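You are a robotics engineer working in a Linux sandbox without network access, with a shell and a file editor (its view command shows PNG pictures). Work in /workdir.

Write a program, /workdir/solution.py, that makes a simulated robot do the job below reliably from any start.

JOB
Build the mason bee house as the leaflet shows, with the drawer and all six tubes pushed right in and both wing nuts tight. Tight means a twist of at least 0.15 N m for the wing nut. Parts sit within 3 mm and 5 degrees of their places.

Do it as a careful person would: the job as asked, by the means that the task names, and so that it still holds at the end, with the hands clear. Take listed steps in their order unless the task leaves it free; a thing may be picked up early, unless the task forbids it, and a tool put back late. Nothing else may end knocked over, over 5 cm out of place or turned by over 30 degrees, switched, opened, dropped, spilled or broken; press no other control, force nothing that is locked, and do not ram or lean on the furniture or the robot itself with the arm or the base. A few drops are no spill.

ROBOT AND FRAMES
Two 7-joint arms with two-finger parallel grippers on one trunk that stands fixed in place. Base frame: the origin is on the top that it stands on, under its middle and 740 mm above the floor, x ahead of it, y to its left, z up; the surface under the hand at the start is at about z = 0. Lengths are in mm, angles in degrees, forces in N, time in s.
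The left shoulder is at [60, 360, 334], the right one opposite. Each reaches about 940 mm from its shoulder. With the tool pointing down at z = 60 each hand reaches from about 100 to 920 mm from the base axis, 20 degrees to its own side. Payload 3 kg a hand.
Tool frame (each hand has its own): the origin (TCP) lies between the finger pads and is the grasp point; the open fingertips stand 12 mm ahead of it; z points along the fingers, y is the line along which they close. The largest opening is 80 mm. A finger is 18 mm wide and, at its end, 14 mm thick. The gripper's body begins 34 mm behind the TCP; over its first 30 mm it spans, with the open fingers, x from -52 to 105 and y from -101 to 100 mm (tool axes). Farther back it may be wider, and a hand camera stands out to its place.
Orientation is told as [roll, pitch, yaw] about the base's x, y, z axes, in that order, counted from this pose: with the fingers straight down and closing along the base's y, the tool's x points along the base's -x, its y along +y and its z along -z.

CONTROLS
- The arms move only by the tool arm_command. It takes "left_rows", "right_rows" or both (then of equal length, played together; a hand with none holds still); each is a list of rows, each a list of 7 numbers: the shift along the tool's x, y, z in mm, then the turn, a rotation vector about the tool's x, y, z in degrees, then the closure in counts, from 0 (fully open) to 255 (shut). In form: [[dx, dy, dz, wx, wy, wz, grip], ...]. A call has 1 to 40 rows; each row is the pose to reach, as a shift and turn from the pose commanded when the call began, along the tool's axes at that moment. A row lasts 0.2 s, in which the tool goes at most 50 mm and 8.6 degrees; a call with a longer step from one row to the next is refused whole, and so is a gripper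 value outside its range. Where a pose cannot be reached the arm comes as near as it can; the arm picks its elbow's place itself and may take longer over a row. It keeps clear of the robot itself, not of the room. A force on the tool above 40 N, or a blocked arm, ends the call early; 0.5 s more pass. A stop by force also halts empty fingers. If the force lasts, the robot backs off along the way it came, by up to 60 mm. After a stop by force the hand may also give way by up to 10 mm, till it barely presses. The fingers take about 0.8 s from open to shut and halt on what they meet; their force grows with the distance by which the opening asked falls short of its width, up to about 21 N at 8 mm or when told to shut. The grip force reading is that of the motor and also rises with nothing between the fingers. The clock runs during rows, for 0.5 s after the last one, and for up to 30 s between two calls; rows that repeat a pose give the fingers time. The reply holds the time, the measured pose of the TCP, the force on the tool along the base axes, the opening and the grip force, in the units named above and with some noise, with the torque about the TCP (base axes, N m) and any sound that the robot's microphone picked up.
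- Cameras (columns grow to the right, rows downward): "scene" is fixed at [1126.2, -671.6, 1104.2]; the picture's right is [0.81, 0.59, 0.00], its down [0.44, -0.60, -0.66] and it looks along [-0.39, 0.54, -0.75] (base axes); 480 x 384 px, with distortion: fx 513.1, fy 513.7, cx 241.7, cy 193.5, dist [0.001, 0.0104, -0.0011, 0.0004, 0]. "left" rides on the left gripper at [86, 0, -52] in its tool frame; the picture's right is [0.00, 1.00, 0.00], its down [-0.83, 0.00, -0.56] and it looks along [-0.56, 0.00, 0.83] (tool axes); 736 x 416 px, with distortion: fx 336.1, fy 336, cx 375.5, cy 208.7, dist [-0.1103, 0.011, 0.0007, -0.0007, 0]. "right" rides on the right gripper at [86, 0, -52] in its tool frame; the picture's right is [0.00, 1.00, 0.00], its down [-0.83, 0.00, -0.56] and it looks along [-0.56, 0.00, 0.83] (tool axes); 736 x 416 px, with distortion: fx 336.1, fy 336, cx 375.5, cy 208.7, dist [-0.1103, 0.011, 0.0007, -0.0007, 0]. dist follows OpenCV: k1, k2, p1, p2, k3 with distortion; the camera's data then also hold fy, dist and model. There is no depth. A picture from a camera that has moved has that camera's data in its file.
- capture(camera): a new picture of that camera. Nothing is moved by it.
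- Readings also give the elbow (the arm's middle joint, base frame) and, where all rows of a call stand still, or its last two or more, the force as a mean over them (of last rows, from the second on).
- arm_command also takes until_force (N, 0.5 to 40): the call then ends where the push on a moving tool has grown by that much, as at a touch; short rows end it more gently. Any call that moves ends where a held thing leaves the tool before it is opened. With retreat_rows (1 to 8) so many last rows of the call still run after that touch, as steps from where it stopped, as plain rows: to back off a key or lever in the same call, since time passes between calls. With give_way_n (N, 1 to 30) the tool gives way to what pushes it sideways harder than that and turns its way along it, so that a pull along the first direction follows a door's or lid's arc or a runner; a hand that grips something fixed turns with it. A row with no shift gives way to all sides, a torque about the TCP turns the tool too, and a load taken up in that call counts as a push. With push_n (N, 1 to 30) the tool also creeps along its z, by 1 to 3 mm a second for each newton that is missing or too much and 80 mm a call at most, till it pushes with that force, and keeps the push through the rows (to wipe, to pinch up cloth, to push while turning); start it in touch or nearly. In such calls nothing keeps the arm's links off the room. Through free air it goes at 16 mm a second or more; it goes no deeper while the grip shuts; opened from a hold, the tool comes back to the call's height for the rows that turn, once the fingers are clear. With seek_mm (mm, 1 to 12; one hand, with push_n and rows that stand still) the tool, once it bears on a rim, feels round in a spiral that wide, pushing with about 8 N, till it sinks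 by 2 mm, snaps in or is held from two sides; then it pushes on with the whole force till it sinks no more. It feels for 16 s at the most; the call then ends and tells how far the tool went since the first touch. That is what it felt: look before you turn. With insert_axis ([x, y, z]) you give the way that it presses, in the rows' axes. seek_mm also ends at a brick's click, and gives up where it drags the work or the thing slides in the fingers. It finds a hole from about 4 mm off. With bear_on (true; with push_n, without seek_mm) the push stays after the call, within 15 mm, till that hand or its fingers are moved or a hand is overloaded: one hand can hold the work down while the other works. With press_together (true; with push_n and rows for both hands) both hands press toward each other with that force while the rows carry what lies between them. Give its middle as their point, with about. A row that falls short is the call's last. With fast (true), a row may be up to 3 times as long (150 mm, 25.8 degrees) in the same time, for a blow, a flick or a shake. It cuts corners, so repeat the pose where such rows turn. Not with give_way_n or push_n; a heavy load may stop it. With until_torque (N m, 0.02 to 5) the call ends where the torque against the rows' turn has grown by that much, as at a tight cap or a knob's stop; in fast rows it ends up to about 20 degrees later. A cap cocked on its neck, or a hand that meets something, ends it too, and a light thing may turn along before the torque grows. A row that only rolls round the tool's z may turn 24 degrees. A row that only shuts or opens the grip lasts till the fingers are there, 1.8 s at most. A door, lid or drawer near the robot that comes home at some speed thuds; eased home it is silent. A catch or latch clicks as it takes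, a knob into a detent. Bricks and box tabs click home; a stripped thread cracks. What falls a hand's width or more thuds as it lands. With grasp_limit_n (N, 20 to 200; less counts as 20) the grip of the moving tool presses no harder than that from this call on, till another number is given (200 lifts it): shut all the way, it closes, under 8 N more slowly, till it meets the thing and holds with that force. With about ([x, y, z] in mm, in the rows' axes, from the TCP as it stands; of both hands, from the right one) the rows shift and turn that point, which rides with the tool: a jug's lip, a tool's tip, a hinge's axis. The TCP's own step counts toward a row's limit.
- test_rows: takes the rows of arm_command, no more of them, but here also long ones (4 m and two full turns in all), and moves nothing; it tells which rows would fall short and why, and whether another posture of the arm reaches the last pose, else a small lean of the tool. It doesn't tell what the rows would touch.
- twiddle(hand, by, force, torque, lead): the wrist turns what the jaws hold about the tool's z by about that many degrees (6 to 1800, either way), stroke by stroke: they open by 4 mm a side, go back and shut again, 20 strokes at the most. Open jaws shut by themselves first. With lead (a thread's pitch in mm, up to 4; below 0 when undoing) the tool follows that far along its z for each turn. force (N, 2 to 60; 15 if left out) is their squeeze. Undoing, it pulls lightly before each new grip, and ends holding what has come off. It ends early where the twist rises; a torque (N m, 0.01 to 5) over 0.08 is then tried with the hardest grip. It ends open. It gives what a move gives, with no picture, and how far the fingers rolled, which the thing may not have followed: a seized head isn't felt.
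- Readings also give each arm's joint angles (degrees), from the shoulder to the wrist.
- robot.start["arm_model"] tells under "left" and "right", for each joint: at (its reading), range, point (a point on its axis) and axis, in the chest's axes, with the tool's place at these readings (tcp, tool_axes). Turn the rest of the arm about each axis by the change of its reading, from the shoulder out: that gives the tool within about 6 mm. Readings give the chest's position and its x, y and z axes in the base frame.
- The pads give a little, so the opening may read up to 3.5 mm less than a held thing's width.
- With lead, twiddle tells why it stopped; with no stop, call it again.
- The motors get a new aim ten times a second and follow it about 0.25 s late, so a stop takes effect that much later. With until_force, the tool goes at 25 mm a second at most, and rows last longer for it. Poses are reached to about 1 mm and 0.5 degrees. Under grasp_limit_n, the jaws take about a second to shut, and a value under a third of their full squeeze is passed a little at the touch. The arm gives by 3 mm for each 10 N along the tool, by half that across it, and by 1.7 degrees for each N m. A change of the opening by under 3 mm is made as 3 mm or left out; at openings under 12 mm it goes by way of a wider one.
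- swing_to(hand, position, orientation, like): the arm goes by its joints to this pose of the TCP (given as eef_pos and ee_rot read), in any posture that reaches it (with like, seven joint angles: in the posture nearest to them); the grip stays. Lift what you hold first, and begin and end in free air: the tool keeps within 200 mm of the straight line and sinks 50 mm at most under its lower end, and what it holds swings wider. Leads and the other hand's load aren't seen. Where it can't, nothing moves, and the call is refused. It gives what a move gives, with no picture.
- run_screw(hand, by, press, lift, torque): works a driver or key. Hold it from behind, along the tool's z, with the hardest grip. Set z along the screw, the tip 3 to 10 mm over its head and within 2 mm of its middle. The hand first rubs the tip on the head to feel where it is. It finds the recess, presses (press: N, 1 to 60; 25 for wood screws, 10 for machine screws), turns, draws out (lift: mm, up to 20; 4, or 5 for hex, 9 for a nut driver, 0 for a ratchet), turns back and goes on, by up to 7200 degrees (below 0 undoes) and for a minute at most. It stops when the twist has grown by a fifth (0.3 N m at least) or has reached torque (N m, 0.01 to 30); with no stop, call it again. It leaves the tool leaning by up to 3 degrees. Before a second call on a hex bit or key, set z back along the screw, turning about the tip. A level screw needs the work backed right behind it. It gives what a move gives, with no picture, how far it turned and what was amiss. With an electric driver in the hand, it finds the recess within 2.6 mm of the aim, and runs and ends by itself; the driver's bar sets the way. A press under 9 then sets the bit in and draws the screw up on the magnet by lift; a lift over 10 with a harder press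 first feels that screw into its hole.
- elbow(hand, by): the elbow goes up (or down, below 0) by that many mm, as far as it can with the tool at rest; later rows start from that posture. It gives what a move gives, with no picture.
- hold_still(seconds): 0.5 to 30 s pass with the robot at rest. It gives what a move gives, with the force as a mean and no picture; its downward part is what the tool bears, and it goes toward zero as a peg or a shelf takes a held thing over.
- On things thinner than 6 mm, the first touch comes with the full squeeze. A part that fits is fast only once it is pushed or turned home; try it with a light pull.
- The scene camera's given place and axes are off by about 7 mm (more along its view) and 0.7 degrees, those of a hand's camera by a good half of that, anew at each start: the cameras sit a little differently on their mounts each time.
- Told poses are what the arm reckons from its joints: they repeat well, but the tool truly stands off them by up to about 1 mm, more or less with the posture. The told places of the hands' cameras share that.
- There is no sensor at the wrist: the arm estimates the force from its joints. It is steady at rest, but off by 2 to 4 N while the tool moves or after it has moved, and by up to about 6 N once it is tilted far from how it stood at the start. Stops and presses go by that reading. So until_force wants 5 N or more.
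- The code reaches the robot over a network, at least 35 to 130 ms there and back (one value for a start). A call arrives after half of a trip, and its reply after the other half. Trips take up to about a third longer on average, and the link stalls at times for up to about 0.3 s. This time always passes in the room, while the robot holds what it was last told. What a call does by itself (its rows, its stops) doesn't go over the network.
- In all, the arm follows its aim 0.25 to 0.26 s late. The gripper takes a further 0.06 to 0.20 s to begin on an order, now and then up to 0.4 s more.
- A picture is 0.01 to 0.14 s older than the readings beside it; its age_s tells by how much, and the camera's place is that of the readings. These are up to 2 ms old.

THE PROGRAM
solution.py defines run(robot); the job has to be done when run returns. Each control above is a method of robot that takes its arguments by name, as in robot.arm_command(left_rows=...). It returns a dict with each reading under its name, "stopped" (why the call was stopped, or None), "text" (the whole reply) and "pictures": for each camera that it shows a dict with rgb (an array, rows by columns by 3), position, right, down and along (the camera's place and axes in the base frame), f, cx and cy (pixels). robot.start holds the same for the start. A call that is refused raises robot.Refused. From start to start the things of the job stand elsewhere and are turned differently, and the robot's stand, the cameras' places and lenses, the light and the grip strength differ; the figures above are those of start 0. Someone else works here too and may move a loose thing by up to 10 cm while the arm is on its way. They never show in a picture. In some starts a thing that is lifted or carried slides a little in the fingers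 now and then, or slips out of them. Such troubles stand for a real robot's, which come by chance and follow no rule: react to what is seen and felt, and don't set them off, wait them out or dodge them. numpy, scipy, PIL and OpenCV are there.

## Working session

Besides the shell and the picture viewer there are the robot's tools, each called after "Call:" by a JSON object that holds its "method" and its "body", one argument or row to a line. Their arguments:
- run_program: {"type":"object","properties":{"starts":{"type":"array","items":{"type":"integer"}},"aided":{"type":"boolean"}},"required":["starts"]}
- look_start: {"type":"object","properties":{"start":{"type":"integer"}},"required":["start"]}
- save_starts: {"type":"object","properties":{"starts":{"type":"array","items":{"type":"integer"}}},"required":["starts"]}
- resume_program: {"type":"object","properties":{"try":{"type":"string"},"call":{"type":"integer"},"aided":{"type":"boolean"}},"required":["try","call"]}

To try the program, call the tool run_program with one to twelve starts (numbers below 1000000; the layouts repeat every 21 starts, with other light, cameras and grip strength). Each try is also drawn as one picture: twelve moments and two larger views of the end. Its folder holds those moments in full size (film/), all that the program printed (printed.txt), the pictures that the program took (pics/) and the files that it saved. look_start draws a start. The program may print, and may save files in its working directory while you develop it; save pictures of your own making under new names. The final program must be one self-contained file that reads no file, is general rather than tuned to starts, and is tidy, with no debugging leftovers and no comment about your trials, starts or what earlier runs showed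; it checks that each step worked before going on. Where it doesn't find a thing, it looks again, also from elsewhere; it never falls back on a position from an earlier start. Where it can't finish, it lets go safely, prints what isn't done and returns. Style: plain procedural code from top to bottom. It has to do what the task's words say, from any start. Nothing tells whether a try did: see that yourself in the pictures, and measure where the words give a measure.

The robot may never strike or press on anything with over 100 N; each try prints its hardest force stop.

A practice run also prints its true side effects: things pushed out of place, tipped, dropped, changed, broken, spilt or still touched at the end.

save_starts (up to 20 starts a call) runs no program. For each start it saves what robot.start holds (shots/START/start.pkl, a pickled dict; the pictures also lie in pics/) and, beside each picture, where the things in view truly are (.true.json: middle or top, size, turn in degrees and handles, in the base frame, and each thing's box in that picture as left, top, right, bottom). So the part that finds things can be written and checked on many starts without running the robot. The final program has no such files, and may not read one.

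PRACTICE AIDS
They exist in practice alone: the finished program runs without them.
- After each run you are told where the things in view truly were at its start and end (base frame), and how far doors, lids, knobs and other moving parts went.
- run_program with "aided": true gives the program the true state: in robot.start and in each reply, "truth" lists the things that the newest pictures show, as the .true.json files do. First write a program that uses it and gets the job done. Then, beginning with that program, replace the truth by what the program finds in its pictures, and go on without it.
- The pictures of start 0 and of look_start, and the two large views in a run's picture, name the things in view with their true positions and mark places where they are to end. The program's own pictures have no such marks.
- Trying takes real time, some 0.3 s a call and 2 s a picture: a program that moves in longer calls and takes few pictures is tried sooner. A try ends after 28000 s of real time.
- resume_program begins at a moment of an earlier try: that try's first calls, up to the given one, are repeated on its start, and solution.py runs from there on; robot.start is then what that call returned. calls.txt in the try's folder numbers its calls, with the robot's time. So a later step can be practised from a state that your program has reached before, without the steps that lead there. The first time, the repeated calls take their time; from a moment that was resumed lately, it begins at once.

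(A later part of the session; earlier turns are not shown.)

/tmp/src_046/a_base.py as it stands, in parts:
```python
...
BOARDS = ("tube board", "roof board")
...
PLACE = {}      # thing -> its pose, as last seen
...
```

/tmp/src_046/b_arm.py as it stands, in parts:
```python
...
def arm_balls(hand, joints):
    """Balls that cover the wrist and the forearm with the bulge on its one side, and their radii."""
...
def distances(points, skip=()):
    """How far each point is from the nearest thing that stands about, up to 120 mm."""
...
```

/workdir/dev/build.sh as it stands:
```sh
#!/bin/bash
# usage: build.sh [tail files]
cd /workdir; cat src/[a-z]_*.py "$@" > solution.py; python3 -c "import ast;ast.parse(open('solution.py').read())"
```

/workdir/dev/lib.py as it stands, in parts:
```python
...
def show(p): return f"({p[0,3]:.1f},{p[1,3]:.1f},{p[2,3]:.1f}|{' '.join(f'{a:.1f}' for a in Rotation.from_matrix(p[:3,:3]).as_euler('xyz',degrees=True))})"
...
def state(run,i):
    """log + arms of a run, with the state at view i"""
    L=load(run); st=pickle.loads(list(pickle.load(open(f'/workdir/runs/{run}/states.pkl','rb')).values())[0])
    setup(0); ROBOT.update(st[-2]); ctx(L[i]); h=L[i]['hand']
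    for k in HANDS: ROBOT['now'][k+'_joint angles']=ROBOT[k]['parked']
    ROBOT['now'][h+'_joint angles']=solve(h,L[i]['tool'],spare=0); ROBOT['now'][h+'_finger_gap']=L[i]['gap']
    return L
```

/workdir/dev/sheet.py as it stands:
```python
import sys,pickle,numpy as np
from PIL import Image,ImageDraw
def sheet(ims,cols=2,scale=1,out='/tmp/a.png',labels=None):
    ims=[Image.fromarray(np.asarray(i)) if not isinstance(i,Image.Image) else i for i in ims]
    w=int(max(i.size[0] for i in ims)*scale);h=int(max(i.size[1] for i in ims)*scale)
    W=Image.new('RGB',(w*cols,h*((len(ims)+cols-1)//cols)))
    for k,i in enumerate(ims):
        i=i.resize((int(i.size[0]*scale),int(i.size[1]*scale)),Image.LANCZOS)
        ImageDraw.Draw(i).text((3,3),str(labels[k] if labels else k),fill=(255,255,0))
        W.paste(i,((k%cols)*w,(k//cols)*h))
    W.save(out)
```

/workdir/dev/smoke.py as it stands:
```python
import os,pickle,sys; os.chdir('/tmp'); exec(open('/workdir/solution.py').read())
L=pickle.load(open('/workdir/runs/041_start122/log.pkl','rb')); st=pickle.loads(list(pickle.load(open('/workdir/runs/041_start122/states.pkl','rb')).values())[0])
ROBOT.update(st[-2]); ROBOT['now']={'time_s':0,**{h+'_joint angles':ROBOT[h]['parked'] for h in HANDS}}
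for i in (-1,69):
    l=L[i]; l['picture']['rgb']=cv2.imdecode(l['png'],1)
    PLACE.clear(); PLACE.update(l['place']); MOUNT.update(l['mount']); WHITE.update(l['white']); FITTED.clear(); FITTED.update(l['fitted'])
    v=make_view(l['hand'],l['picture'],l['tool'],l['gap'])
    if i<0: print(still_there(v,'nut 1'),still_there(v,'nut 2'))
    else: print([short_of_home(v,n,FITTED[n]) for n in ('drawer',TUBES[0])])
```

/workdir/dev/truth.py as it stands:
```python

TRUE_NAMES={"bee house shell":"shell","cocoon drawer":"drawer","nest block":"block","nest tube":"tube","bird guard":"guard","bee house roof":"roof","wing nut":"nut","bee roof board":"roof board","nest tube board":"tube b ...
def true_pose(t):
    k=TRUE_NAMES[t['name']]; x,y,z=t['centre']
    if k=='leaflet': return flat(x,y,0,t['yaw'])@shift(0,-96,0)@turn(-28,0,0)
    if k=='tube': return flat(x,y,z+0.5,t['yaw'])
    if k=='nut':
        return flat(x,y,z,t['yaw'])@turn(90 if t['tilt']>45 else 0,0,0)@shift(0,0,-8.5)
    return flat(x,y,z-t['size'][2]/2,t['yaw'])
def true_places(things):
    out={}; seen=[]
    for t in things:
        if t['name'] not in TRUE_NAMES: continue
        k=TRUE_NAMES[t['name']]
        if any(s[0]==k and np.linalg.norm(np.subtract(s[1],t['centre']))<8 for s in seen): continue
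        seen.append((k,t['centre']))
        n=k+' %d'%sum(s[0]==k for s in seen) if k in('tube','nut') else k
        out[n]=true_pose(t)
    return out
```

```bash
cd /workdir && cat > /tmp/t.py <<'E'
exec(open('/workdir/dev/lib.py').read())
import re
t=open('/workdir/runs/046_start182/full.txt').read().split('\n'); print('\n'.join(x[:110] for x in t[186:194]))
L=state('046_start182',int(re.findall(r' v(\d+) ','\n'.join(t[186:192]))[-1]))
q=np.array([75,31,-26,144,-14,-13,43.]); b,r=arm_balls('left',q)
for n in PLACE:
    if n in BOARDS: continue
    d=distances(b,[k for k in PLACE if k!=n])-r
    if d.min()<30: print(n,np.round(d.min()),d.argmin(),np.round(b[d.argmin()]))
print(np.round(b[:,2]-r)); print(show(PLACE['roof']),show(PLACE['leaflet'])); print(np.round(b))
E
python /tmp/t.py; grep -B4 -A2 "^c731 " runs/046_start182/moves.txt | cut -c1-150
```

```text
find_again(nut 1) -> True c718
plan_place nut 1 (404.7,-5.3,6.9|90.0 -0.0 -24.2) -> (428.9,-88.6,14.9|90.0 -0.0 -24.5) left lift 19 14s
  v104-104 nut 1 r7 (403.9,-4.9,6.9|90.0 0.0 -25.4) 0.08 0.43
  v104 nut 1 (-0.9,0.0,0.1|0.0 -1.3 -0.0) 0.43
  STOP c731 left [400.5, -11.7, 37.3] F[-0.7, -0.8, 1.4]  the arm was blocked; the commande
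take(left,nut 1) -> False c732
move(nut 1,left) -> False c732
  v105-106 nut 1 r25 (404.6,-5.2,6.9|90.0 0.0 -23.6) 0.34 0.60
[120. 164. 203. 170. 129. 189. 249. 309. 369. 429. 489. 172. 229.]
(552.9,36.5,136.5|0.0 0.5 15.6) (280.2,-7.5,-4.0|-26.8 -2.4 90.6)
[[351.   5. 170.]
 [334.  14. 216.]
 [319.  22. 258.]
 [310.  59. 232.]
 [301.  97. 207.]
 [276. 106. 267.]
 [252. 115. 327.]
 [227. 124. 387.]
 [203. 133. 447.]
 [178. 142. 507.]
 [154. 151. 567.]
 [367. 126. 225.]
 [329. 129. 282.]]
c723 arm_c l True [376.5, -37.2, 106.0] [0.2, -22.2, -24.1] q[91, 20, -38, 147, -13, -2, 46] F[-1.0, -1.4, 1.2] g30.0  []
c724 arm_c l True [400.8, -12.0, 71.0] [-0.1, -21.9, -24.5] q[78, 25, -30, 146, -14, -8, 43] F[-1.0, -1.7, 1.2] g30.0  []
c727 arm_c l True [399.9, -10.5, 43.7] [0.0, -21.9, -25.5] q[75, 30, -27, 145, -14, -12, 43] F[0.5, 0.1, 1.0] g30.0  []
c729 arm_c l True [400.0, -11.4, 43.8] [0.0, -21.9, -25.5] q[75, 30, -27, 145, -14, -12, 43] F[0.6, 0.1, 1.3] g30.0  []
c731 arm_c l False [400.5, -11.7, 37.3] [0.0, -21.9, -25.5] q[75, 31, -26, 144, -14, -13, 43] F[-0.7, -0.8, 1.4] g30.0  ['the left forearm leant on so
c732 arm_c l True [400.4, -11.2, 70.6] [-0.1, -21.9, -25.5] q[77, 25, -29, 146, -14, -8, 42] F[0.1, 0.4, 0.2] g30.0  []
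c733 arm_c r True [401.7, -448.9, 420.6] [-0.2, 0.2, 0.1] q[-5, -38, -7, 141, -5, 77, -10] F[0.9, -0.3, 0.2] g80.0  []
```

```bash
cd /workdir && dev/build.sh dev/hooks.py dev/main.py && python dev/smoke.py | tail -n 1; rm -rf /tmp/src_049; cp -r src /tmp/src_049; df -h /workdir | tail -n 1
```

```text
[np.float64(0.07897818562042147), np.float64(-0.7499999999999716)]
/dev/vda        252G  8.9G   73G  11% /
```

Call:
{"method": "run_program", "body": {
  "starts": [189,190,191,193,198,200,201,202,205,207,208,209]
}}

```text
start 189: the program ran to its end; ended at 1723 s after 1089 calls; force stops 0; side effects: none; picture: runs/049_start189/film.png
truly, at the start (base frame, mm): bee house shell middle [527.0, 12.0, 78.0], turned -100.0 degrees; cocoon drawer middle [654.0, 249.0, 21.0], turned 93.0 degrees; nest block middle [381.0, -287.0, 49.0], turned 113.0 degrees; nest tube middle [633.0, -305.0, 22.0], turned 90.0 degrees; nest tube middle [633.0, -273.0, 22.0], turned 90.0 degrees; nest tube middle [633.0, -241.0, 22.0], turned 90.0 degrees; nest tube middle [633.0, -209.0, 22.0], turned 90.0 degrees; nest tube middle [633.0, -177.0, 22.0], turned 90.0 degrees; nest tube middle [633.0, -145.0, 22.0], turned 90.0 degrees; bird guard middle [595.0, 362.0, 52.0], turned 178.0 degrees; bee house roof middle [479.0, 241.0, 22.0], turned 88.0 degrees; wing nut middle [532.0, -121.0, 15.0], turned 128.0 degrees; wing nut middle [368.0, -159.0, 7.0], turned 114.0 degrees; bee roof board middle [541.0, 263.0, 13.0], turned 88.0 degrees; nest tube board middle [545.0, -225.0, 11.0], turned 90.0 degrees
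truly, at the end (base frame, mm): bee house shell middle [536.0, 7.0, 78.0], turned -5.0 degrees; cocoon drawer middle [532.0, -45.0, 25.0], turned -5.0 degrees; nest block middle [539.0, 27.0, 90.0], turned -5.0 degrees; nest tube middle [504.0, 16.0, 65.0], turned -5.0 degrees; nest tube middle [538.0, 13.0, 65.0], turned -5.0 degrees; nest tube middle [571.0, 10.0, 65.0], turned -5.0 degrees; bird guard middle [529.0, -65.0, 92.0], turned -5.0 degrees; bee house roof middle [535.0, 2.0, 150.0], turned -5.0 degrees; wing nut middle [604.0, -5.0, 155.0], turned -87.0 degrees; wing nut middle [468.0, 8.0, 155.0], turned 87.0 degrees
truly, parts that move: kitchen scale tare button slides from 0 (shut) to 2 (open) mm: -0 at the start, -0 to -0 on the way, -0 at the end
built. cpu 144

start 190: the program ran to its end; ended at 1621 s after 1057 calls; force stops 0; side effects: none; picture: runs/049_start190/film.png
truly, at the start (base frame, mm): bee house shell middle [542.0, 72.0, 78.0], turned -100.0 degrees; cocoon drawer middle [612.0, 286.0, 21.0], turned -62.0 degrees; nest block middle [400.0, -210.0, 50.0], turned 160.0 degrees; nest tube middle [633.0, -255.0, 22.0], turned 90.0 degrees; nest tube middle [633.0, -223.0, 22.0], turned 90.0 degrees; nest tube middle [633.0, -191.0, 22.0], turned 90.0 degrees; nest tube middle [633.0, -159.0, 22.0], turned 90.0 degrees; nest tube middle [633.0, -127.0, 22.0], turned 90.0 degrees; nest tube middle [633.0, -95.0, 22.0], turned 90.0 degrees; bird guard middle [590.0, 402.0, 52.0], turned 179.0 degrees; bee house roof middle [411.0, 357.0, 22.0], turned -3.0 degrees; wing nut middle [508.0, -59.0, 7.0], turned 80.0 degrees; bee roof board middle [538.0, 303.0, 13.0], turned 89.0 degrees; nest tube board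 middle [545.0, -175.0, 11.0], turned 90.0 degrees
truly, at the end (base frame, mm): bee house shell middle [565.0, 44.0, 78.0], turned -14.0 degrees; cocoon drawer middle [552.0, -7.0, 25.0], turned -14.0 degrees; nest block middle [570.0, 64.0, 90.0], turned -14.0 degrees; nest tube middle [533.0, 58.0, 65.0], turned -14.0 degrees; nest tube middle [566.0, 50.0, 65.0], turned -14.0 degrees; nest tube middle [600.0, 42.0, 65.0], turned -14.0 degrees; nest tube middle [533.0, 58.0, 95.0], turned -14.0 degrees; nest tube middle [566.0, 50.0, 95.0], turned -14.0 degrees; nest tube middle [599.0, 42.0, 95.0], turned -14.0 degrees; bird guard middle [548.0, -26.0, 92.0], turned 166.0 degrees; bee house roof middle [564.0, 39.0, 150.0], turned 166.0 degrees; wing nut middle [630.0, 22.0, 155.0], turned -53.0 degrees; wing nut middle [498.0, 54.0, 155.0], turned 131.0 degrees; kitchen scale middle [280.0, 800.0, 169.0], turned -90.0 degrees
built. cpu 130

start 191: the program ran to its end; ended at 1729 s after 1150 calls; force stops 0; side effects: none; picture: runs/049_start191/film.png
truly, at the start (base frame, mm): bee house shell middle [483.0, -67.0, 78.0], turned 94.0 degrees; cocoon drawer middle [675.0, 80.0, 21.0], turned 13.0 degrees; nest block middle [407.0, -352.0, 50.0], turned -37.0 degrees; nest tube middle [633.0, -405.0, 22.0], turned 90.0 degrees; nest tube middle [633.0, -373.0, 22.0], turned 90.0 degrees; nest tube middle [633.0, -341.0, 22.0], turned 90.0 degrees; nest tube middle [633.0, -309.0, 22.0], turned 90.0 degrees; nest tube middle [633.0, -277.0, 22.0], turned 90.0 degrees; nest tube middle [633.0, -245.0, 22.0], turned 90.0 degrees; bird guard middle [595.0, 260.0, 52.0], turned 180.0 degrees; bee house roof middle [484.0, 135.0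, 22.0], turned 90.0 degrees; wing nut middle [487.0, -240.0, 15.0], turned 93.0 degrees; wing nut middle [386.0, -234.0, 7.0], turned 117.0 degrees; bee roof board middle [545.0, 160.0, 13.0], turned 90.0 degrees; nest tube board middle [545.0, -325.0, 11.0], turned 90.0 degrees
truly, at the end (base frame, mm): bee house shell middle [528.0, -87.0, 78.0], turned 16.0 degrees; cocoon drawer middle [542.0, -138.0, 25.0], turned 16.0 degrees; bird guard middle [548.0, -156.0, 92.0], turned -164.0 degrees; bee house roof middle [529.0, -91.0, 150.0], turned 16.0 degrees; wing nut middle [464.0, -112.0, 155.0], turned -19.0 degrees; wing nut middle [594.0, -73.0, 155.0], turned -99.0 degrees; kitchen scale middle [280.0, 650.0, 169.0], turned -90.0 degrees
truly, parts that move: kitchen scale tare button slides from 0 (shut) to 2 (open) mm: -0 at the start, -0 to -0 on the way, -0 at the end
built. cpu 156

start 193: the program ran to its end; ended at 1458 s after 964 calls; force stops 0; side effects: none; picture: runs/049_start193/film.png
truly, at the start (base frame, mm): bee house shell middle [522.0, 69.0, 78.0], turned 96.0 degrees; cocoon drawer middle [649.0, 275.0, 21.0], turned 90.0 degrees; nest block middle [397.0, -260.0, 50.0], turned -66.0 degrees; nest tube middle [633.0, -255.0, 22.0], turned 90.0 degrees; nest tube middle [633.0, -223.0, 22.0], turned 90.0 degrees; nest tube middle [633.0, -191.0, 22.0], turned 90.0 degrees; nest tube middle [633.0, -159.0, 22.0], turned 90.0 degrees; nest tube middle [633.0, -127.0, 22.0], turned 90.0 degrees; nest tube middle [633.0, -95.0, 22.0], turned 90.0 degrees; bird guard middle [595.0, 410.0, 52.0], turned -180.0 degrees; bee house roof middle [484.0, 285.0, 22.0], turned 90.0 degrees; wing nut middle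 [500.0, -105.0, 16.0], turned 90.0 degrees; wing nut middle [443.0, -112.0, 15.0], turned -124.0 degrees; nest tube board middle [545.0, -175.0, 11.0], turned 90.0 degrees; bee roof board middle [545.0, 310.0, 13.0], turned 90.0 degrees
truly, at the end (base frame, mm): bee house shell middle [537.0, 43.0, 78.0], turned 0.0 degrees; cocoon drawer middle [536.0, -10.0, 25.0], turned 0.0 degrees; nest block middle [537.0, 63.0, 90.0], turned 0.0 degrees; nest tube middle [503.0, 49.0, 65.0], turned 1.0 degrees; nest tube middle [537.0, 49.0, 65.0], turned 0.0 degrees; nest tube middle [571.0, 49.0, 65.0], turned 0.0 degrees; nest tube middle [503.0, 49.0, 95.0], turned 0.0 degrees; bird guard middle [536.0, -28.0, 92.0], turned 180.0 degrees; bee house roof middle [536.0, 37.0, 150.0], turned 0.0 degrees; wing nut middle [498.0, -125.0, 16.0], turned 90.0 degrees; wing nut middle [462.0, 15.0, 154.0], turned -164.0 degrees; kitchen scale middle [280.0, 800.0, 169.0], turned -90.0 degrees
truly, parts that move: kitchen scale tare button slides from 0 (shut) to 2 (open) mm: -0 at the start, -0 to -0 on the way, -0 at the end
Not done: nut 1, nut 2 cpu 143

start 198: the program ran to its end; ended at 1914 s after 1243 calls; force stops 0; side effects: none; picture: runs/049_start198/film.png
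truly, at the start (base frame, mm): bee house shell middle [479.0, -21.0, 78.0], turned 77.0 degrees; cocoon drawer middle [664.0, 190.0, 21.0], turned -94.0 degrees; nest block middle [417.0, -355.0, 50.0], turned -91.0 degrees; nest tube middle [633.0, -355.0, 22.0], turned 90.0 degrees; nest tube middle [633.0, -323.0, 22.0], turned 90.0 degrees; nest tube middle [633.0, -291.0, 22.0], turned 90.0 degrees; nest tube middle [633.0, -259.0, 22.0], turned 90.0 degrees; nest tube middle [633.0, -227.0, 22.0], turned 90.0 degrees; nest tube middle [633.0, -195.0, 22.0], turned 90.0 degrees; bird guard middle [595.0, 310.0, 52.0], turned 180.0 degrees; bee house roof middle [484.0, 185.0, 22.0], turned 90.0 degrees; wing nut middle [475.0, -144.0, 7.0], turned -19.0 degrees; wing nut middle [418.0, -174.0, 15.0], turned -91.0 degrees; bee roof board middle [545.0, 210.0, 13.0], turned 90.0 degrees; nest tube board middle [545.0, -275.0, 11.0], turned 90.0 degrees; bee house leaflet middle [186.0, 49.0, 133.0], turned 94.0 degrees
truly, at the end (base frame, mm): bee house shell middle [564.0, -106.0, 78.0], turned 103.0 degrees; cocoon drawer middle [617.0, -96.0, 25.0], turned 103.0 degrees; bird guard middle [634.0, -91.0, 92.0], turned -77.0 degrees; bee house roof middle [568.0, -104.0, 150.0], turned 103.0 degrees; wing nut middle [554.0, -39.0, 155.0], turned 30.0 degrees; wing nut middle [584.0, -171.0, 155.0], turned 59.0 degrees; kitchen scale middle [280.0, 700.0, 169.0], turned -90.0 degrees
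truly, parts that move: kitchen scale tare button slides from 0 (shut) to 2 (open) mm: -0 at the start, -0 to -0 on the way, -0 at the end
built. cpu 153

start 200: the program ran to its end; ended at 1518 s after 1020 calls; force stops 0; side effects: none; picture: runs/049_start200/film.png
truly, at the start (base frame, mm): bee house shell middle [526.0, 54.0, 78.0], turned -24.0 degrees; cocoon drawer middle [667.0, 278.0, 21.0], turned -169.0 degrees; nest block middle [380.0, -235.0, 49.0], turned 92.0 degrees; nest tube middle [633.0, -255.0, 22.0], turned 90.0 degrees; nest tube middle [633.0, -223.0, 22.0], turned 90.0 degrees; nest tube middle [633.0, -191.0, 22.0], turned 90.0 degrees; nest tube middle [633.0, -159.0, 22.0], turned 90.0 degrees; nest tube middle [633.0, -127.0, 22.0], turned 90.0 degrees; nest tube middle [633.0, -95.0, 22.0], turned 90.0 degrees; bird guard middle [590.0, 405.0, 52.0], turned 178.0 degrees; bee house roof middle [474.0, 284.0, 22.0], turned 88.0 degrees; wing nut middle [500.0, -105.0, 16.0], turned 90.0 degrees; wing nut middle [430.0, -105.0, 16.0], turned 90.0 degrees; bee roof board middle [536.0, 307.0, 13.0], turned 88.0 degrees; nest tube board middle [545.0, -175.0, 11.0], turned 90.0 degrees; bee house leaflet middle [200.0, -9.0, 133.0], turned 85.0 degrees
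truly, at the end (base frame, mm): bee house shell middle [547.0, 42.0, 78.0], turned -2.0 degrees; cocoon drawer middle [545.0, -10.0, 25.0], turned -2.0 degrees; nest block middle [547.0, 63.0, 90.0], turned -2.0 degrees; nest tube middle [512.0, 50.0, 65.0], turned -2.0 degrees; nest tube middle [546.0, 49.0, 65.0], turned -2.0 degrees; nest tube middle [580.0, 48.0, 65.0], turned -1.0 degrees; nest tube middle [512.0, 50.0, 95.0], turned -2.0 degrees; bird guard middle [545.0, -30.0, 92.0], turned -2.0 degrees; bee house roof middle [546.0, 36.0, 150.0], turned -2.0 degrees; wing nut middle [479.0, 39.0, 155.0], turned 148.0 degrees; wing nut middle [615.0, 35.0, 155.0], turned 142.0 degrees
built. cpu 100

start 201: the program ran to its end; ended at 1884 s after 1219 calls; force stops 0; side effects: none; picture: runs/049_start201/film.png
truly, at the start (base frame, mm): bee house shell middle [474.0, 60.0, 78.0], turned 90.0 degrees; cocoon drawer middle [622.0, 214.0, 21.0], turned -86.0 degrees; nest block middle [430.0, -203.0, 50.0], turned 90.0 degrees; nest tube middle [633.0, -255.0, 22.0], turned 90.0 degrees; nest tube middle [633.0, -223.0, 22.0], turned 90.0 degrees; nest tube middle [633.0, -191.0, 22.0], turned 90.0 degrees; nest tube middle [633.0, -159.0, 22.0], turned 90.0 degrees; nest tube middle [633.0, -127.0, 22.0], turned 90.0 degrees; nest tube middle [633.0, -95.0, 22.0], turned 90.0 degrees; bird guard middle [554.0, 407.0, 52.0], turned 179.0 degrees; bee house roof middle [442.0, 284.0, 22.0], turned 89.0 degrees; wing nut middle [527.0, -55.0, 7.0], turned 118.0 degrees; wing nut middle [443.0, -94.0, 15.0], turned -123.0 degrees; bee roof board middle [503.0, 308.0, 13.0], turned 89.0 degrees; nest tube board middle [545.0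, -175.0, 11.0], turned 90.0 degrees
truly, at the end (base frame, mm): bee house shell middle [483.0, 45.0, 78.0], turned 2.0 degrees; cocoon drawer middle [484.0, -8.0, 25.0], turned 2.0 degrees; nest block middle [482.0, 65.0, 90.0], turned 2.0 degrees; nest tube middle [449.0, 50.0, 65.0], turned 2.0 degrees; nest tube middle [483.0, 51.0, 65.0], turned 2.0 degrees; nest tube middle [516.0, 51.0, 65.0], turned 1.0 degrees; bird guard middle [485.0, -27.0, 92.0], turned -178.0 degrees; bee house roof middle [483.0, 38.0, 150.0], turned 2.0 degrees; wing nut middle [551.0, 41.0, 155.0], turned -69.0 degrees; wing nut middle [415.0, 37.0, 155.0], turned -42.0 degrees; kitchen scale middle [280.0, 800.0, 169.0], turned -90.0 degrees
built. cpu 236

start 202: the program ran to its end; ended at 1548 s after 1000 calls; force stops 0; side effects: none; picture: runs/049_start202/film.png
truly, at the start (base frame, mm): bee house shell middle [519.0, 51.0, 78.0], turned 84.0 degrees; cocoon drawer middle [652.0, 257.0, 21.0], turned 61.0 degrees; nest block middle [433.0, -263.0, 50.0], turned -11.0 degrees; nest tube middle [633.0, -255.0, 22.0], turned 90.0 degrees; nest tube middle [633.0, -223.0, 22.0], turned 90.0 degrees; nest tube middle [633.0, -191.0, 22.0], turned 90.0 degrees; nest tube middle [633.0, -159.0, 22.0], turned 90.0 degrees; nest tube middle [633.0, -127.0, 22.0], turned 90.0 degrees; nest tube middle [633.0, -95.0, 22.0], turned 90.0 degrees; bird guard middle [565.0, 408.0, 52.0], turned -180.0 degrees; bee house roof middle [455.0, 283.0, 22.0], turned 90.0 degrees; wing nut middle [530.0, -72.0, 15.0], turned 91.0 degrees; wing nut middle [426.0, -91.0, 15.0], turned 160.0 degrees; bee roof board middle [516.0, 308.0, 13.0], turned 90.0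 degrees; nest tube board middle [545.0, -175.0, 11.0], turned 90.0 degrees
truly, at the end (base frame, mm): bee house shell middle [531.0, 47.0, 78.0], turned 0.0 degrees; cocoon drawer middle [531.0, -5.0, 25.0], turned 0.0 degrees; nest block middle [532.0, 68.0, 90.0], turned 0.0 degrees; nest tube middle [497.0, 54.0, 65.0], turned 0.0 degrees; nest tube middle [532.0, 53.0, 65.0], turned 1.0 degrees; nest tube middle [566.0, 54.0, 65.0], turned 0.0 degrees; nest tube middle [498.0, 54.0, 95.0], turned 0.0 degrees; nest tube middle [531.0, 54.0, 95.0], turned 0.0 degrees; bird guard middle [531.0, -25.0, 92.0], turned 180.0 degrees; bee house roof middle [532.0, 42.0, 150.0], turned 0.0 degrees; wing nut middle [599.0, 42.0, 155.0], turned 136.0 degrees; wing nut middle [463.0, 42.0, 155.0], turned -35.0 degrees; kitchen scale middle [280.0, 800.0, 169.0], turned -90.0 degrees
built. cpu 116

start 205: the program ran to its end; ended at 1962 s after 1279 calls; force stops 0; side effects: none; picture: runs/049_start205/film.png
truly, at the start (base frame, mm): bee house shell middle [514.0, -22.0, 78.0], turned 84.0 degrees; cocoon drawer middle [650.0, 167.0, 21.0], turned 103.0 degrees; nest block middle [379.0, -349.0, 49.0], turned 10.0 degrees; nest tube middle [633.0, -355.0, 22.0], turned 90.0 degrees; nest tube middle [633.0, -323.0, 22.0], turned 90.0 degrees; nest tube middle [633.0, -291.0, 22.0], turned 90.0 degrees; nest tube middle [633.0, -259.0, 22.0], turned 90.0 degrees; nest tube middle [633.0, -227.0, 22.0], turned 90.0 degrees; nest tube middle [633.0, -195.0, 22.0], turned 90.0 degrees; bird guard middle [586.0, 310.0, 52.0], turned 176.0 degrees; bee house roof middle [466.0, 193.0, 22.0], turned 86.0 degrees; wing nut middle [550.0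, -145.0, 7.0], turned 55.0 degrees; wing nut middle [407.0, -201.0, 15.0], turned 28.0 degrees; nest tube board middle [545.0, -275.0, 11.0], turned 90.0 degrees; bee roof board middle [529.0, 214.0, 13.0], turned 86.0 degrees
truly, at the end (base frame, mm): bee house shell middle [527.0, -8.0, 78.0], turned 79.0 degrees; cocoon drawer middle [579.0, -19.0, 25.0], turned 79.0 degrees; bird guard middle [597.0, -22.0, 92.0], turned 79.0 degrees; bee house roof middle [533.0, -8.0, 150.0], turned 79.0 degrees; wing nut middle [546.0, 57.0, 155.0], turned 83.0 degrees; wing nut middle [519.0, -76.0, 155.0], turned 79.0 degrees; kitchen scale middle [280.0, 700.0, 169.0], turned -90.0 degrees
built. cpu 213

start 207: the program ran to its end; ended at 1701 s after 1125 calls; force stops 0; side effects: none; picture: runs/049_start207/film.png
truly, at the start (base frame, mm): bee house shell middle [417.0, -22.0, 78.0], turned 43.0 degrees; cocoon drawer middle [679.0, 11.0, 21.0], turned 50.0 degrees; nest block middle [137.0, -201.0, 50.0], turned -25.0 degrees; nest tube middle [267.0, -345.0, 22.0], turned 45.0 degrees; nest tube middle [290.0, -322.0, 22.0], turned 45.0 degrees; nest tube middle [313.0, -300.0, 22.0], turned 45.0 degrees; nest tube middle [335.0, -277.0, 22.0], turned 45.0 degrees; nest tube middle [358.0, -254.0, 22.0], turned 45.0 degrees; nest tube middle [380.0, -232.0, 22.0], turned 45.0 degrees; bird guard middle [711.0, 152.0, 52.0], turned 135.0 degrees; bee house roof middle [540.0, 238.0, 22.0], turned 130.0 degrees; wing nut middle [322.0, -153.0, 15.0], turned 173.0 degrees; wing nut middle [230.0, -67.0, 15.0], turned -107.0 degrees; bee roof board middle [605.0, 117.0, 13.0], turned 45.0 degrees; bee house leaflet middle [232.0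, 268.0, 133.0], turned 51.0 degrees; nest tube board middle [262.0, -226.0, 11.0], turned 45.0 degrees
truly, at the end (base frame, mm): bee house shell middle [501.0, -101.0, 78.0], turned -26.0 degrees; cocoon drawer middle [477.0, -147.0, 25.0], turned -26.0 degrees; nest block middle [510.0, -82.0, 90.0], turned -26.0 degrees; nest tube middle [472.0, -80.0, 65.0], turned -26.0 degrees; nest tube middle [503.0, -96.0, 65.0], turned -26.0 degrees; nest tube middle [535.0, -111.0, 65.0], turned -26.0 degrees; bird guard middle [469.0, -165.0, 92.0], turned -26.0 degrees; bee house roof middle [500.0, -106.0, 150.0], turned -26.0 degrees; wing nut middle [437.0, -76.0, 155.0], turned 64.0 degrees; wing nut middle [559.0, -136.0, 155.0], turned -61.0 degrees; bee house leaflet middle [232.0, 268.0, 133.0], turned 51.0 degrees
built. cpu 141

start 208: the program ran to its end; ended at 1497 s after 1019 calls; force stops 0; side effects: none; picture: runs/049_start208/film.png
truly, at the start (base frame, mm): bee house shell middle [477.0, -46.0, 78.0], turned 14.0 degrees; cocoon drawer middle [672.0, 111.0, 21.0], turned -116.0 degrees; nest block middle [403.0, -345.0, 50.0], turned -81.0 degrees; nest tube middle [633.0, -355.0, 22.0], turned 90.0 degrees; nest tube middle [633.0, -323.0, 22.0], turned 90.0 degrees; nest tube middle [633.0, -291.0, 22.0], turned 90.0 degrees; nest tube middle [633.0, -259.0, 22.0], turned 90.0 degrees; nest tube middle [633.0, -227.0, 22.0], turned 90.0 degrees; nest tube middle [633.0, -195.0, 22.0], turned 90.0 degrees; bird guard middle [595.0, 310.0, 52.0], turned 180.0 degrees; bee house roof middle [484.0, 185.0, 22.0], turned 90.0 degrees; wing nut middle [500.0, -205.0, 16.0], turned 90.0 degrees; wing nut middle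 [464.0, -215.0, 15.0], turned 87.0 degrees; bee roof board middle [545.0, 210.0, 13.0], turned 90.0 degrees; nest tube board middle [545.0, -275.0, 11.0], turned 90.0 degrees; bee house leaflet middle [186.0, 12.0, 133.0], turned 88.0 degrees
truly, at the end (base frame, mm): bee house shell middle [489.0, -13.0, 78.0], turned -22.0 degrees; cocoon drawer middle [470.0, -62.0, 25.0], turned -22.0 degrees; nest block middle [496.0, 7.0, 90.0], turned -22.0 degrees; nest tube middle [459.0, 7.0, 65.0], turned -22.0 degrees; nest tube middle [490.0, -7.0, 65.0], turned -22.0 degrees; nest tube middle [522.0, -19.0, 65.0], turned -22.0 degrees; bird guard middle [463.0, -79.0, 92.0], turned 158.0 degrees; bee house roof middle [486.0, -18.0, 150.0], turned -22.0 degrees; wing nut middle [550.0, -43.0, 155.0], turned 120.0 degrees; wing nut middle [424.0, 8.0, 155.0], turned -68.0 degrees; kitchen scale middle [280.0, 700.0, 169.0], turned -90.0 degrees
truly, parts that move: kitchen scale tare button slides from 0 (shut) to 2 (open) mm: -0 at the start, -0 to -0 on the way, -0 at the end
built. cpu 111

start 209: the program ran to its end; ended at 1716 s after 1091 calls; force stops 0; side effects: none; picture: runs/049_start209/film.png
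truly, at the start (base frame, mm): bee house shell middle [523.0, -35.0, 78.0], turned 94.0 degrees; cocoon drawer middle [653.0, 132.0, 21.0], turned 92.0 degrees; nest block middle [468.0, -349.0, 50.0], turned 41.0 degrees; nest tube middle [633.0, -355.0, 22.0], turned 90.0 degrees; nest tube middle [633.0, -323.0, 22.0], turned 90.0 degrees; nest tube middle [633.0, -291.0, 22.0], turned 90.0 degrees; nest tube middle [633.0, -259.0, 22.0], turned 90.0 degrees; nest tube middle [633.0, -227.0, 22.0], turned 90.0 degrees; nest tube middle [633.0, -195.0, 22.0], turned 90.0 degrees; bird guard middle [588.0, 310.0, 52.0], turned -180.0 degrees; bee house roof middle [477.0, 185.0, 22.0], turned 90.0 degrees; wing nut middle [512.0, -177.0, 15.0], turned 135.0 degrees; wing nut middle [374.0, -169.0, 7.0], turned 56.0 degrees; bee roof board middle [538.0, 210.0, 13.0], turned 90.0 degrees; nest tube board middle [545.0, -275.0, 11.0], turned 90.0 degrees; bee house leaflet middle [200.0, 27.0, 133.0], turned 102.0 degrees
truly, at the end (base frame, mm): bee house shell middle [564.0, -55.0, 78.0], turned 0.0 degrees; cocoon drawer middle [563.0, -107.0, 25.0], turned 0.0 degrees; nest block middle [563.0, -34.0, 90.0], turned 0.0 degrees; nest tube middle [529.0, -48.0, 65.0], turned 0.0 degrees; nest tube middle [563.0, -48.0, 65.0], turned 0.0 degrees; nest tube middle [598.0, -48.0, 65.0], turned 0.0 degrees; bird guard middle [563.0, -126.0, 92.0], turned 180.0 degrees; bee house roof middle [565.0, -60.0, 150.0], turned 0.0 degrees; wing nut middle [632.0, -60.0, 155.0], turned 132.0 degrees; wing nut middle [496.0, -60.0, 155.0], turned -34.0 degrees; kitchen scale middle [280.0, 700.0, 169.0], turned -90.0 degrees
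truly, parts that move: kitchen scale tare button slides from 0 (shut) to 2 (open) mm: -0 at the start, -0 to -0 on the way, -0 at the end
built. cpu 189
```

```bash
cd /workdir; sed -n '/MARK guard/,$p' runs/049_start193/full.txt | grep -v "  v[0-9]* roof" | cut -c1-120
```

```text
MARK guard call=537 t=743.5
plan_place nut 1 (449.6,-117.0,14.9|90.0 0.0 -123.7) -> (446.7,-124.4,14.9|90.0 0.0 -63.8) right lift 10 2s
  v79-79 nut 1 r7 (448.7,-117.5,14.9|90.0 0.0 -122.3) 0.24 0.51
  v79 nut 1 (0.9,0.0,0.5|0.0 1.4 0.0) 0.51
  STOP c551 right [442.9, -113.8, 20.3] F[-0.7, -0.1, 1.2]  the force on the tool changed by 
  v80-80 nut 1 r7 (446.4,-126.0,14.9|90.0 0.0 -64.7) 0.30 0.58
  v80 nut 1 (1.2,0.0,1.0|0.0 -0.9 -0.0) 0.58
move(nut 1,right) -> True c560
plan_place nut 2 (500.2,-105.1,8.0|0.0 0.0 90.2) -> (497.7,-124.5,8.0|0.0 0.0 90.2) right lift 10 2s
  v81-81 nut 2 r7 (503.3,-106.8,8.0|0.0 0.0 90.1) 0.56 0.89
  v81 nut 2 (-1.8,-3.1,0.0|0.0 0.0 -0.1) 0.89
  v82-82 nut 2 r7 (497.8,-124.4,8.0|0.0 0.0 90.2) 0.54 0.85
  v82 nut 2 (0.0,-0.0,0.0|0.0 0.0 0.0) 0.85
move(nut 2,right) -> True c579
  v83 shell (-0.3,0.1,0.1|-0.0 -0.0 0.1) 0.76
  v85 held roof (0.8,0.3,0.0|-0.0 -0.3 -0.1) 0.85
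  v86 held roof (-0.1,-0.2,-5.7|-0.0 0.4 0.0) 0.81
  v87 held roof (-0.0,0.0,0.0|-0.0 -0.0 -0.0) 0.80
  v88 held roof (-0.0,-0.0,-0.0|0.0 0.0 0.0) 0.80
enter(left,roof) -> True c621
short_of_home(roof) = 1.6 c625
MARK roof call=625 t=856.4
  v90-91 nut 1 r25 (446.0,-125.3,14.9|90.0 0.0 -62.0) 0.48 0.51
find_again(nut 1) -> True c634
  v92-92 nut 1 r7 (445.6,-125.3,14.9|90.0 0.0 -61.0) 0.38 0.50
  v92 nut 1 (-0.2,0.0,0.4|0.0 1.0 0.0) 0.50
  STOP c647 right [434.7, -131.3, 20.1] F[-1.0, 0.2, 3.0]  the force on the tool changed by 
  STOP c652 right [473.1, -34.9, 230.3] F[1.8, -0.1, -1.2]  the held thing left the tool; the
travel(right) -> False c652
put_back right nut 1 c652
DROPPED nut 1 (474.3,-29.8,146.2|0.0 0.0 164.8) 653
stand_up(nut 1) -> False c653
  v93-94 nut 1 r25 NONE [474. -30. 146.]
  v95-96 nut 1 r100 NONE [536.  37. 147.]
  v109-109 nut 1 r14 NONE [748. 520.   0.]
  v110-111 nut 1 r14 NONE [750. 402.   0.]
  v112-113 nut 1 r14 NONE [ 750. -290.    0.]
  v114-115 nut 1 r14 NONE [778. 405.   0.]
  v118-119 nut 1 r14 NONE [ 756. -177.    0.]
  v120-121 nut 1 r14 NONE [756.  25.   0.]
  v125-126 nut 1 r14 NONE [756. 113.   0.]
  v127-128 nut 1 r14 NONE [751. 218.   0.]
  v132-133 nut 1 r14 NONE [756. -87.   0.]
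  v134-135 nut 1 r14 NONE [751. 125.   0.]
  v139-140 nut 1 r14 NONE [ 751. -177.    0.]
  v141-142 nut 1 r14 NONE [751.  30.   0.]
  v155-155 nut 1 r14 NONE [748. 522.   0.]
  v156-157 nut 1 r14 NONE [748. 398.   0.]
  v158-159 nut 1 r14 NONE [ 750. -290.    0.]
  v160-161 nut 1 r14 NONE [758. 442.   0.]
  v162-162 nut 1 r14 NONE [235. 515.   0.]
  v163-163 nut 1 r14 NONE [198. 510.   0.]
  v164-165 nut 1 r14 NONE [ 745. -228.    0.]
  v166-167 nut 1 r14 NONE [775. 405.   0.]
  v168-169 nut 1 r14 NONE [745. -15.   0.]
  v170-171 nut 1 r14 NONE [748. 145.   0.]
find_again(nut 1) -> False c963
```

```bash
cd /workdir && ls src dev && wc -l src/*.py && cat dev/lib.py && cat dev/ed.py
```

```text
dev:
base0.py
build.sh
crops.py
dims.pkl
dims.py
dims2.py
ed.py
hooks.py
layouts.pkl
lib.py
m3.py
m4.py
main.py
mock.py
mocks.sh
nut1.pkl
nut1.py
o_b.py
o_bulge.py
o_cover.py
o_drops.py
o_home.py
o_lean.py
o_moves.py
o_nut.py
o_nut2.py
o_nut3.py
o_nutcrops.py
o_nutv.py
o_pads.py
o_plan.py
o_plan2.py
o_rails.py
o_roll.py
o_shell.py
o_sp.py
o_spread.py
o_still.py
o_strokes.py
o_trunk.py
o_tube.py
o_upset.py
o_why.py
rep.sh
sheet.py
smoke.py
t1.py
t2.py
t3.py
t4.py
t5.py
t6.py
t7.py
t8.py
t9.py
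t_survey.py
truth.py
vis0.py
zoom.py

src:
a_base.py
b_arm.py
c_eye.py
d_find.py
e_plan.py
f_look.py
g_hand.py
h_nuts.py
z_run.py
   240 src/a_base.py
   352 src/b_arm.py
   247 src/c_eye.py
   319 src/d_find.py
   402 src/e_plan.py
   248 src/f_look.py
   312 src/g_hand.py
   236 src/h_nuts.py
    73 src/z_run.py
  2429 total
import sys,pickle,glob,json,time
sys.path.insert(0,'/workdir/dev')
from sheet import sheet
for f in sorted(glob.glob('/workdir/src/[a-z]_*.py')): exec(compile(open(f).read(),f,'exec'))
def load(run):
    L=pickle.load(open(f'/workdir/runs/{run}/log.pkl','rb'))
    for l in L:
        l['picture']['rgb']=cv2.imdecode(l['png'],1)
    return L
def views_of(L):
    out=[]
    for l in L:
        v=make_view(l['hand'],l['picture'],l['tool'],l['gap']); v['rgb']=l['picture']['rgb']; out.append(v)
    return out
for h in HANDS: MOUNT[h]=np.eye(4)
def show(p): return f"({p[0,3]:.1f},{p[1,3]:.1f},{p[2,3]:.1f}|{' '.join(f'{a:.1f}' for a in Rotation.from_matrix(p[:3,:3]).as_euler('xyz',degrees=True))})"
exec(open('/workdir/dev/truth.py').read())
def truth(start):
    th=[]
    for f in glob.glob(f'/workdir/shots/{start%21}/pics/*.true.json'): th+=json.load(open(f))['things']
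    return true_places(th)
def draw(v,poses,scale=1,crop=None,col=(255,0,255)):
    im=cv2.resize(v['rgb'],None,fx=scale,fy=scale,interpolation=cv2.INTER_CUBIC) if scale!=1 else v['rgb'].copy()
    for n,p in poses.items():
        pts,_=shown_edges(v,n,p)
        for x,y in (project(v,pts)+0.5)*scale-0.5:
            cv2.circle(im,(int(round(x)),int(round(y))),0 if scale<2 else 1,col,-1)
    if crop is not None:
        x,y,w,h=[int(c*scale) for c in crop]; x=max(0,min(x,im.shape[1]-w)); y=max(0,min(y,im.shape[0]-h)); im=im[y:y+h,x:x+w]
    return im
def setup(start):
    st=pickle.load(open(f'/workdir/shots/{start}/start.pkl','rb'))
    ROBOT['now']=dict(st); PLACE.clear(); FITTED.clear(); HELD.clear()
    for h,s in zip(HANDS,(1,-1)):
        ROBOT[h]=read_arm(st,h); ROBOT[h]['parked']=ROBOT['now'][h+'_joint angles']=solve(h,PARKED[h])
    PLACE.update(truth(start))
    PLACE.setdefault('leaflet',flat(280,0,0,90)@RECLINED)
    if 'tube board' not in PLACE:
        c=np.mean([middle_of(n) for n in TUBES],0); PLACE['tube board']=flat(*c[:2],0,yaw_of(PLACE['tube 1']))@shift(0,88,0)
    PLACE['rack']=PLACE['tube board']
def ctx(l):
    PLACE.clear(); PLACE.update(l['place']); HELD.clear(); HELD.update(l['held']); MOUNT.update(l['mount']); WHITE.update(l['white']); FITTED.clear(); FITTED.update(l['fitted'])
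def overlay(L,i,names=None,**k):
    l=L[i]; ctx(l); v=views_of([l])[0]; P={n:p for n,p in PLACE.items() if n not in BOARDS+('leaflet','rack') and (names is None or n in names)}
    if l['hand'] in HELD: n,g=HELD[l['hand']]; P[n]=l['tool']@g
    return draw(v,P,**k)
def state(run,i):
    """log + arms of a run, with the state at view i"""
    L=load(run); st=pickle.loads(list(pickle.load(open(f'/workdir/runs/{run}/states.pkl','rb')).values())[0])
    setup(0); ROBOT.update(st[-2]); ctx(L[i]); h=L[i]['hand']
    for k in HANDS: ROBOT['now'][k+'_joint angles']=ROBOT[k]['parked']
    ROBOT['now'][h+'_joint angles']=solve(h,L[i]['tool'],spare=0); ROBOT['now'][h+'_finger_gap']=L[i]['gap']
    return L
def sub(p,a,b):
    s=open(p).read(); assert s.count(a)==1,(p,a[:60],s.count(a)); open(p,'w').write(s.replace(a,b))
def cut(p,a,b,new=''):
    s=open(p).read(); i=s.index(a); j=s.index(b,i) if b else len(s); open(p,'w').write(s[:i]+new+s[j:]); return s[i:j]
A,B,C,D,P,F,G,H,Z=['/workdir/src/'+n+'.py' for n in 'a_base b_arm c_eye d_find e_plan f_look g_hand h_nuts z_run'.split()]
```

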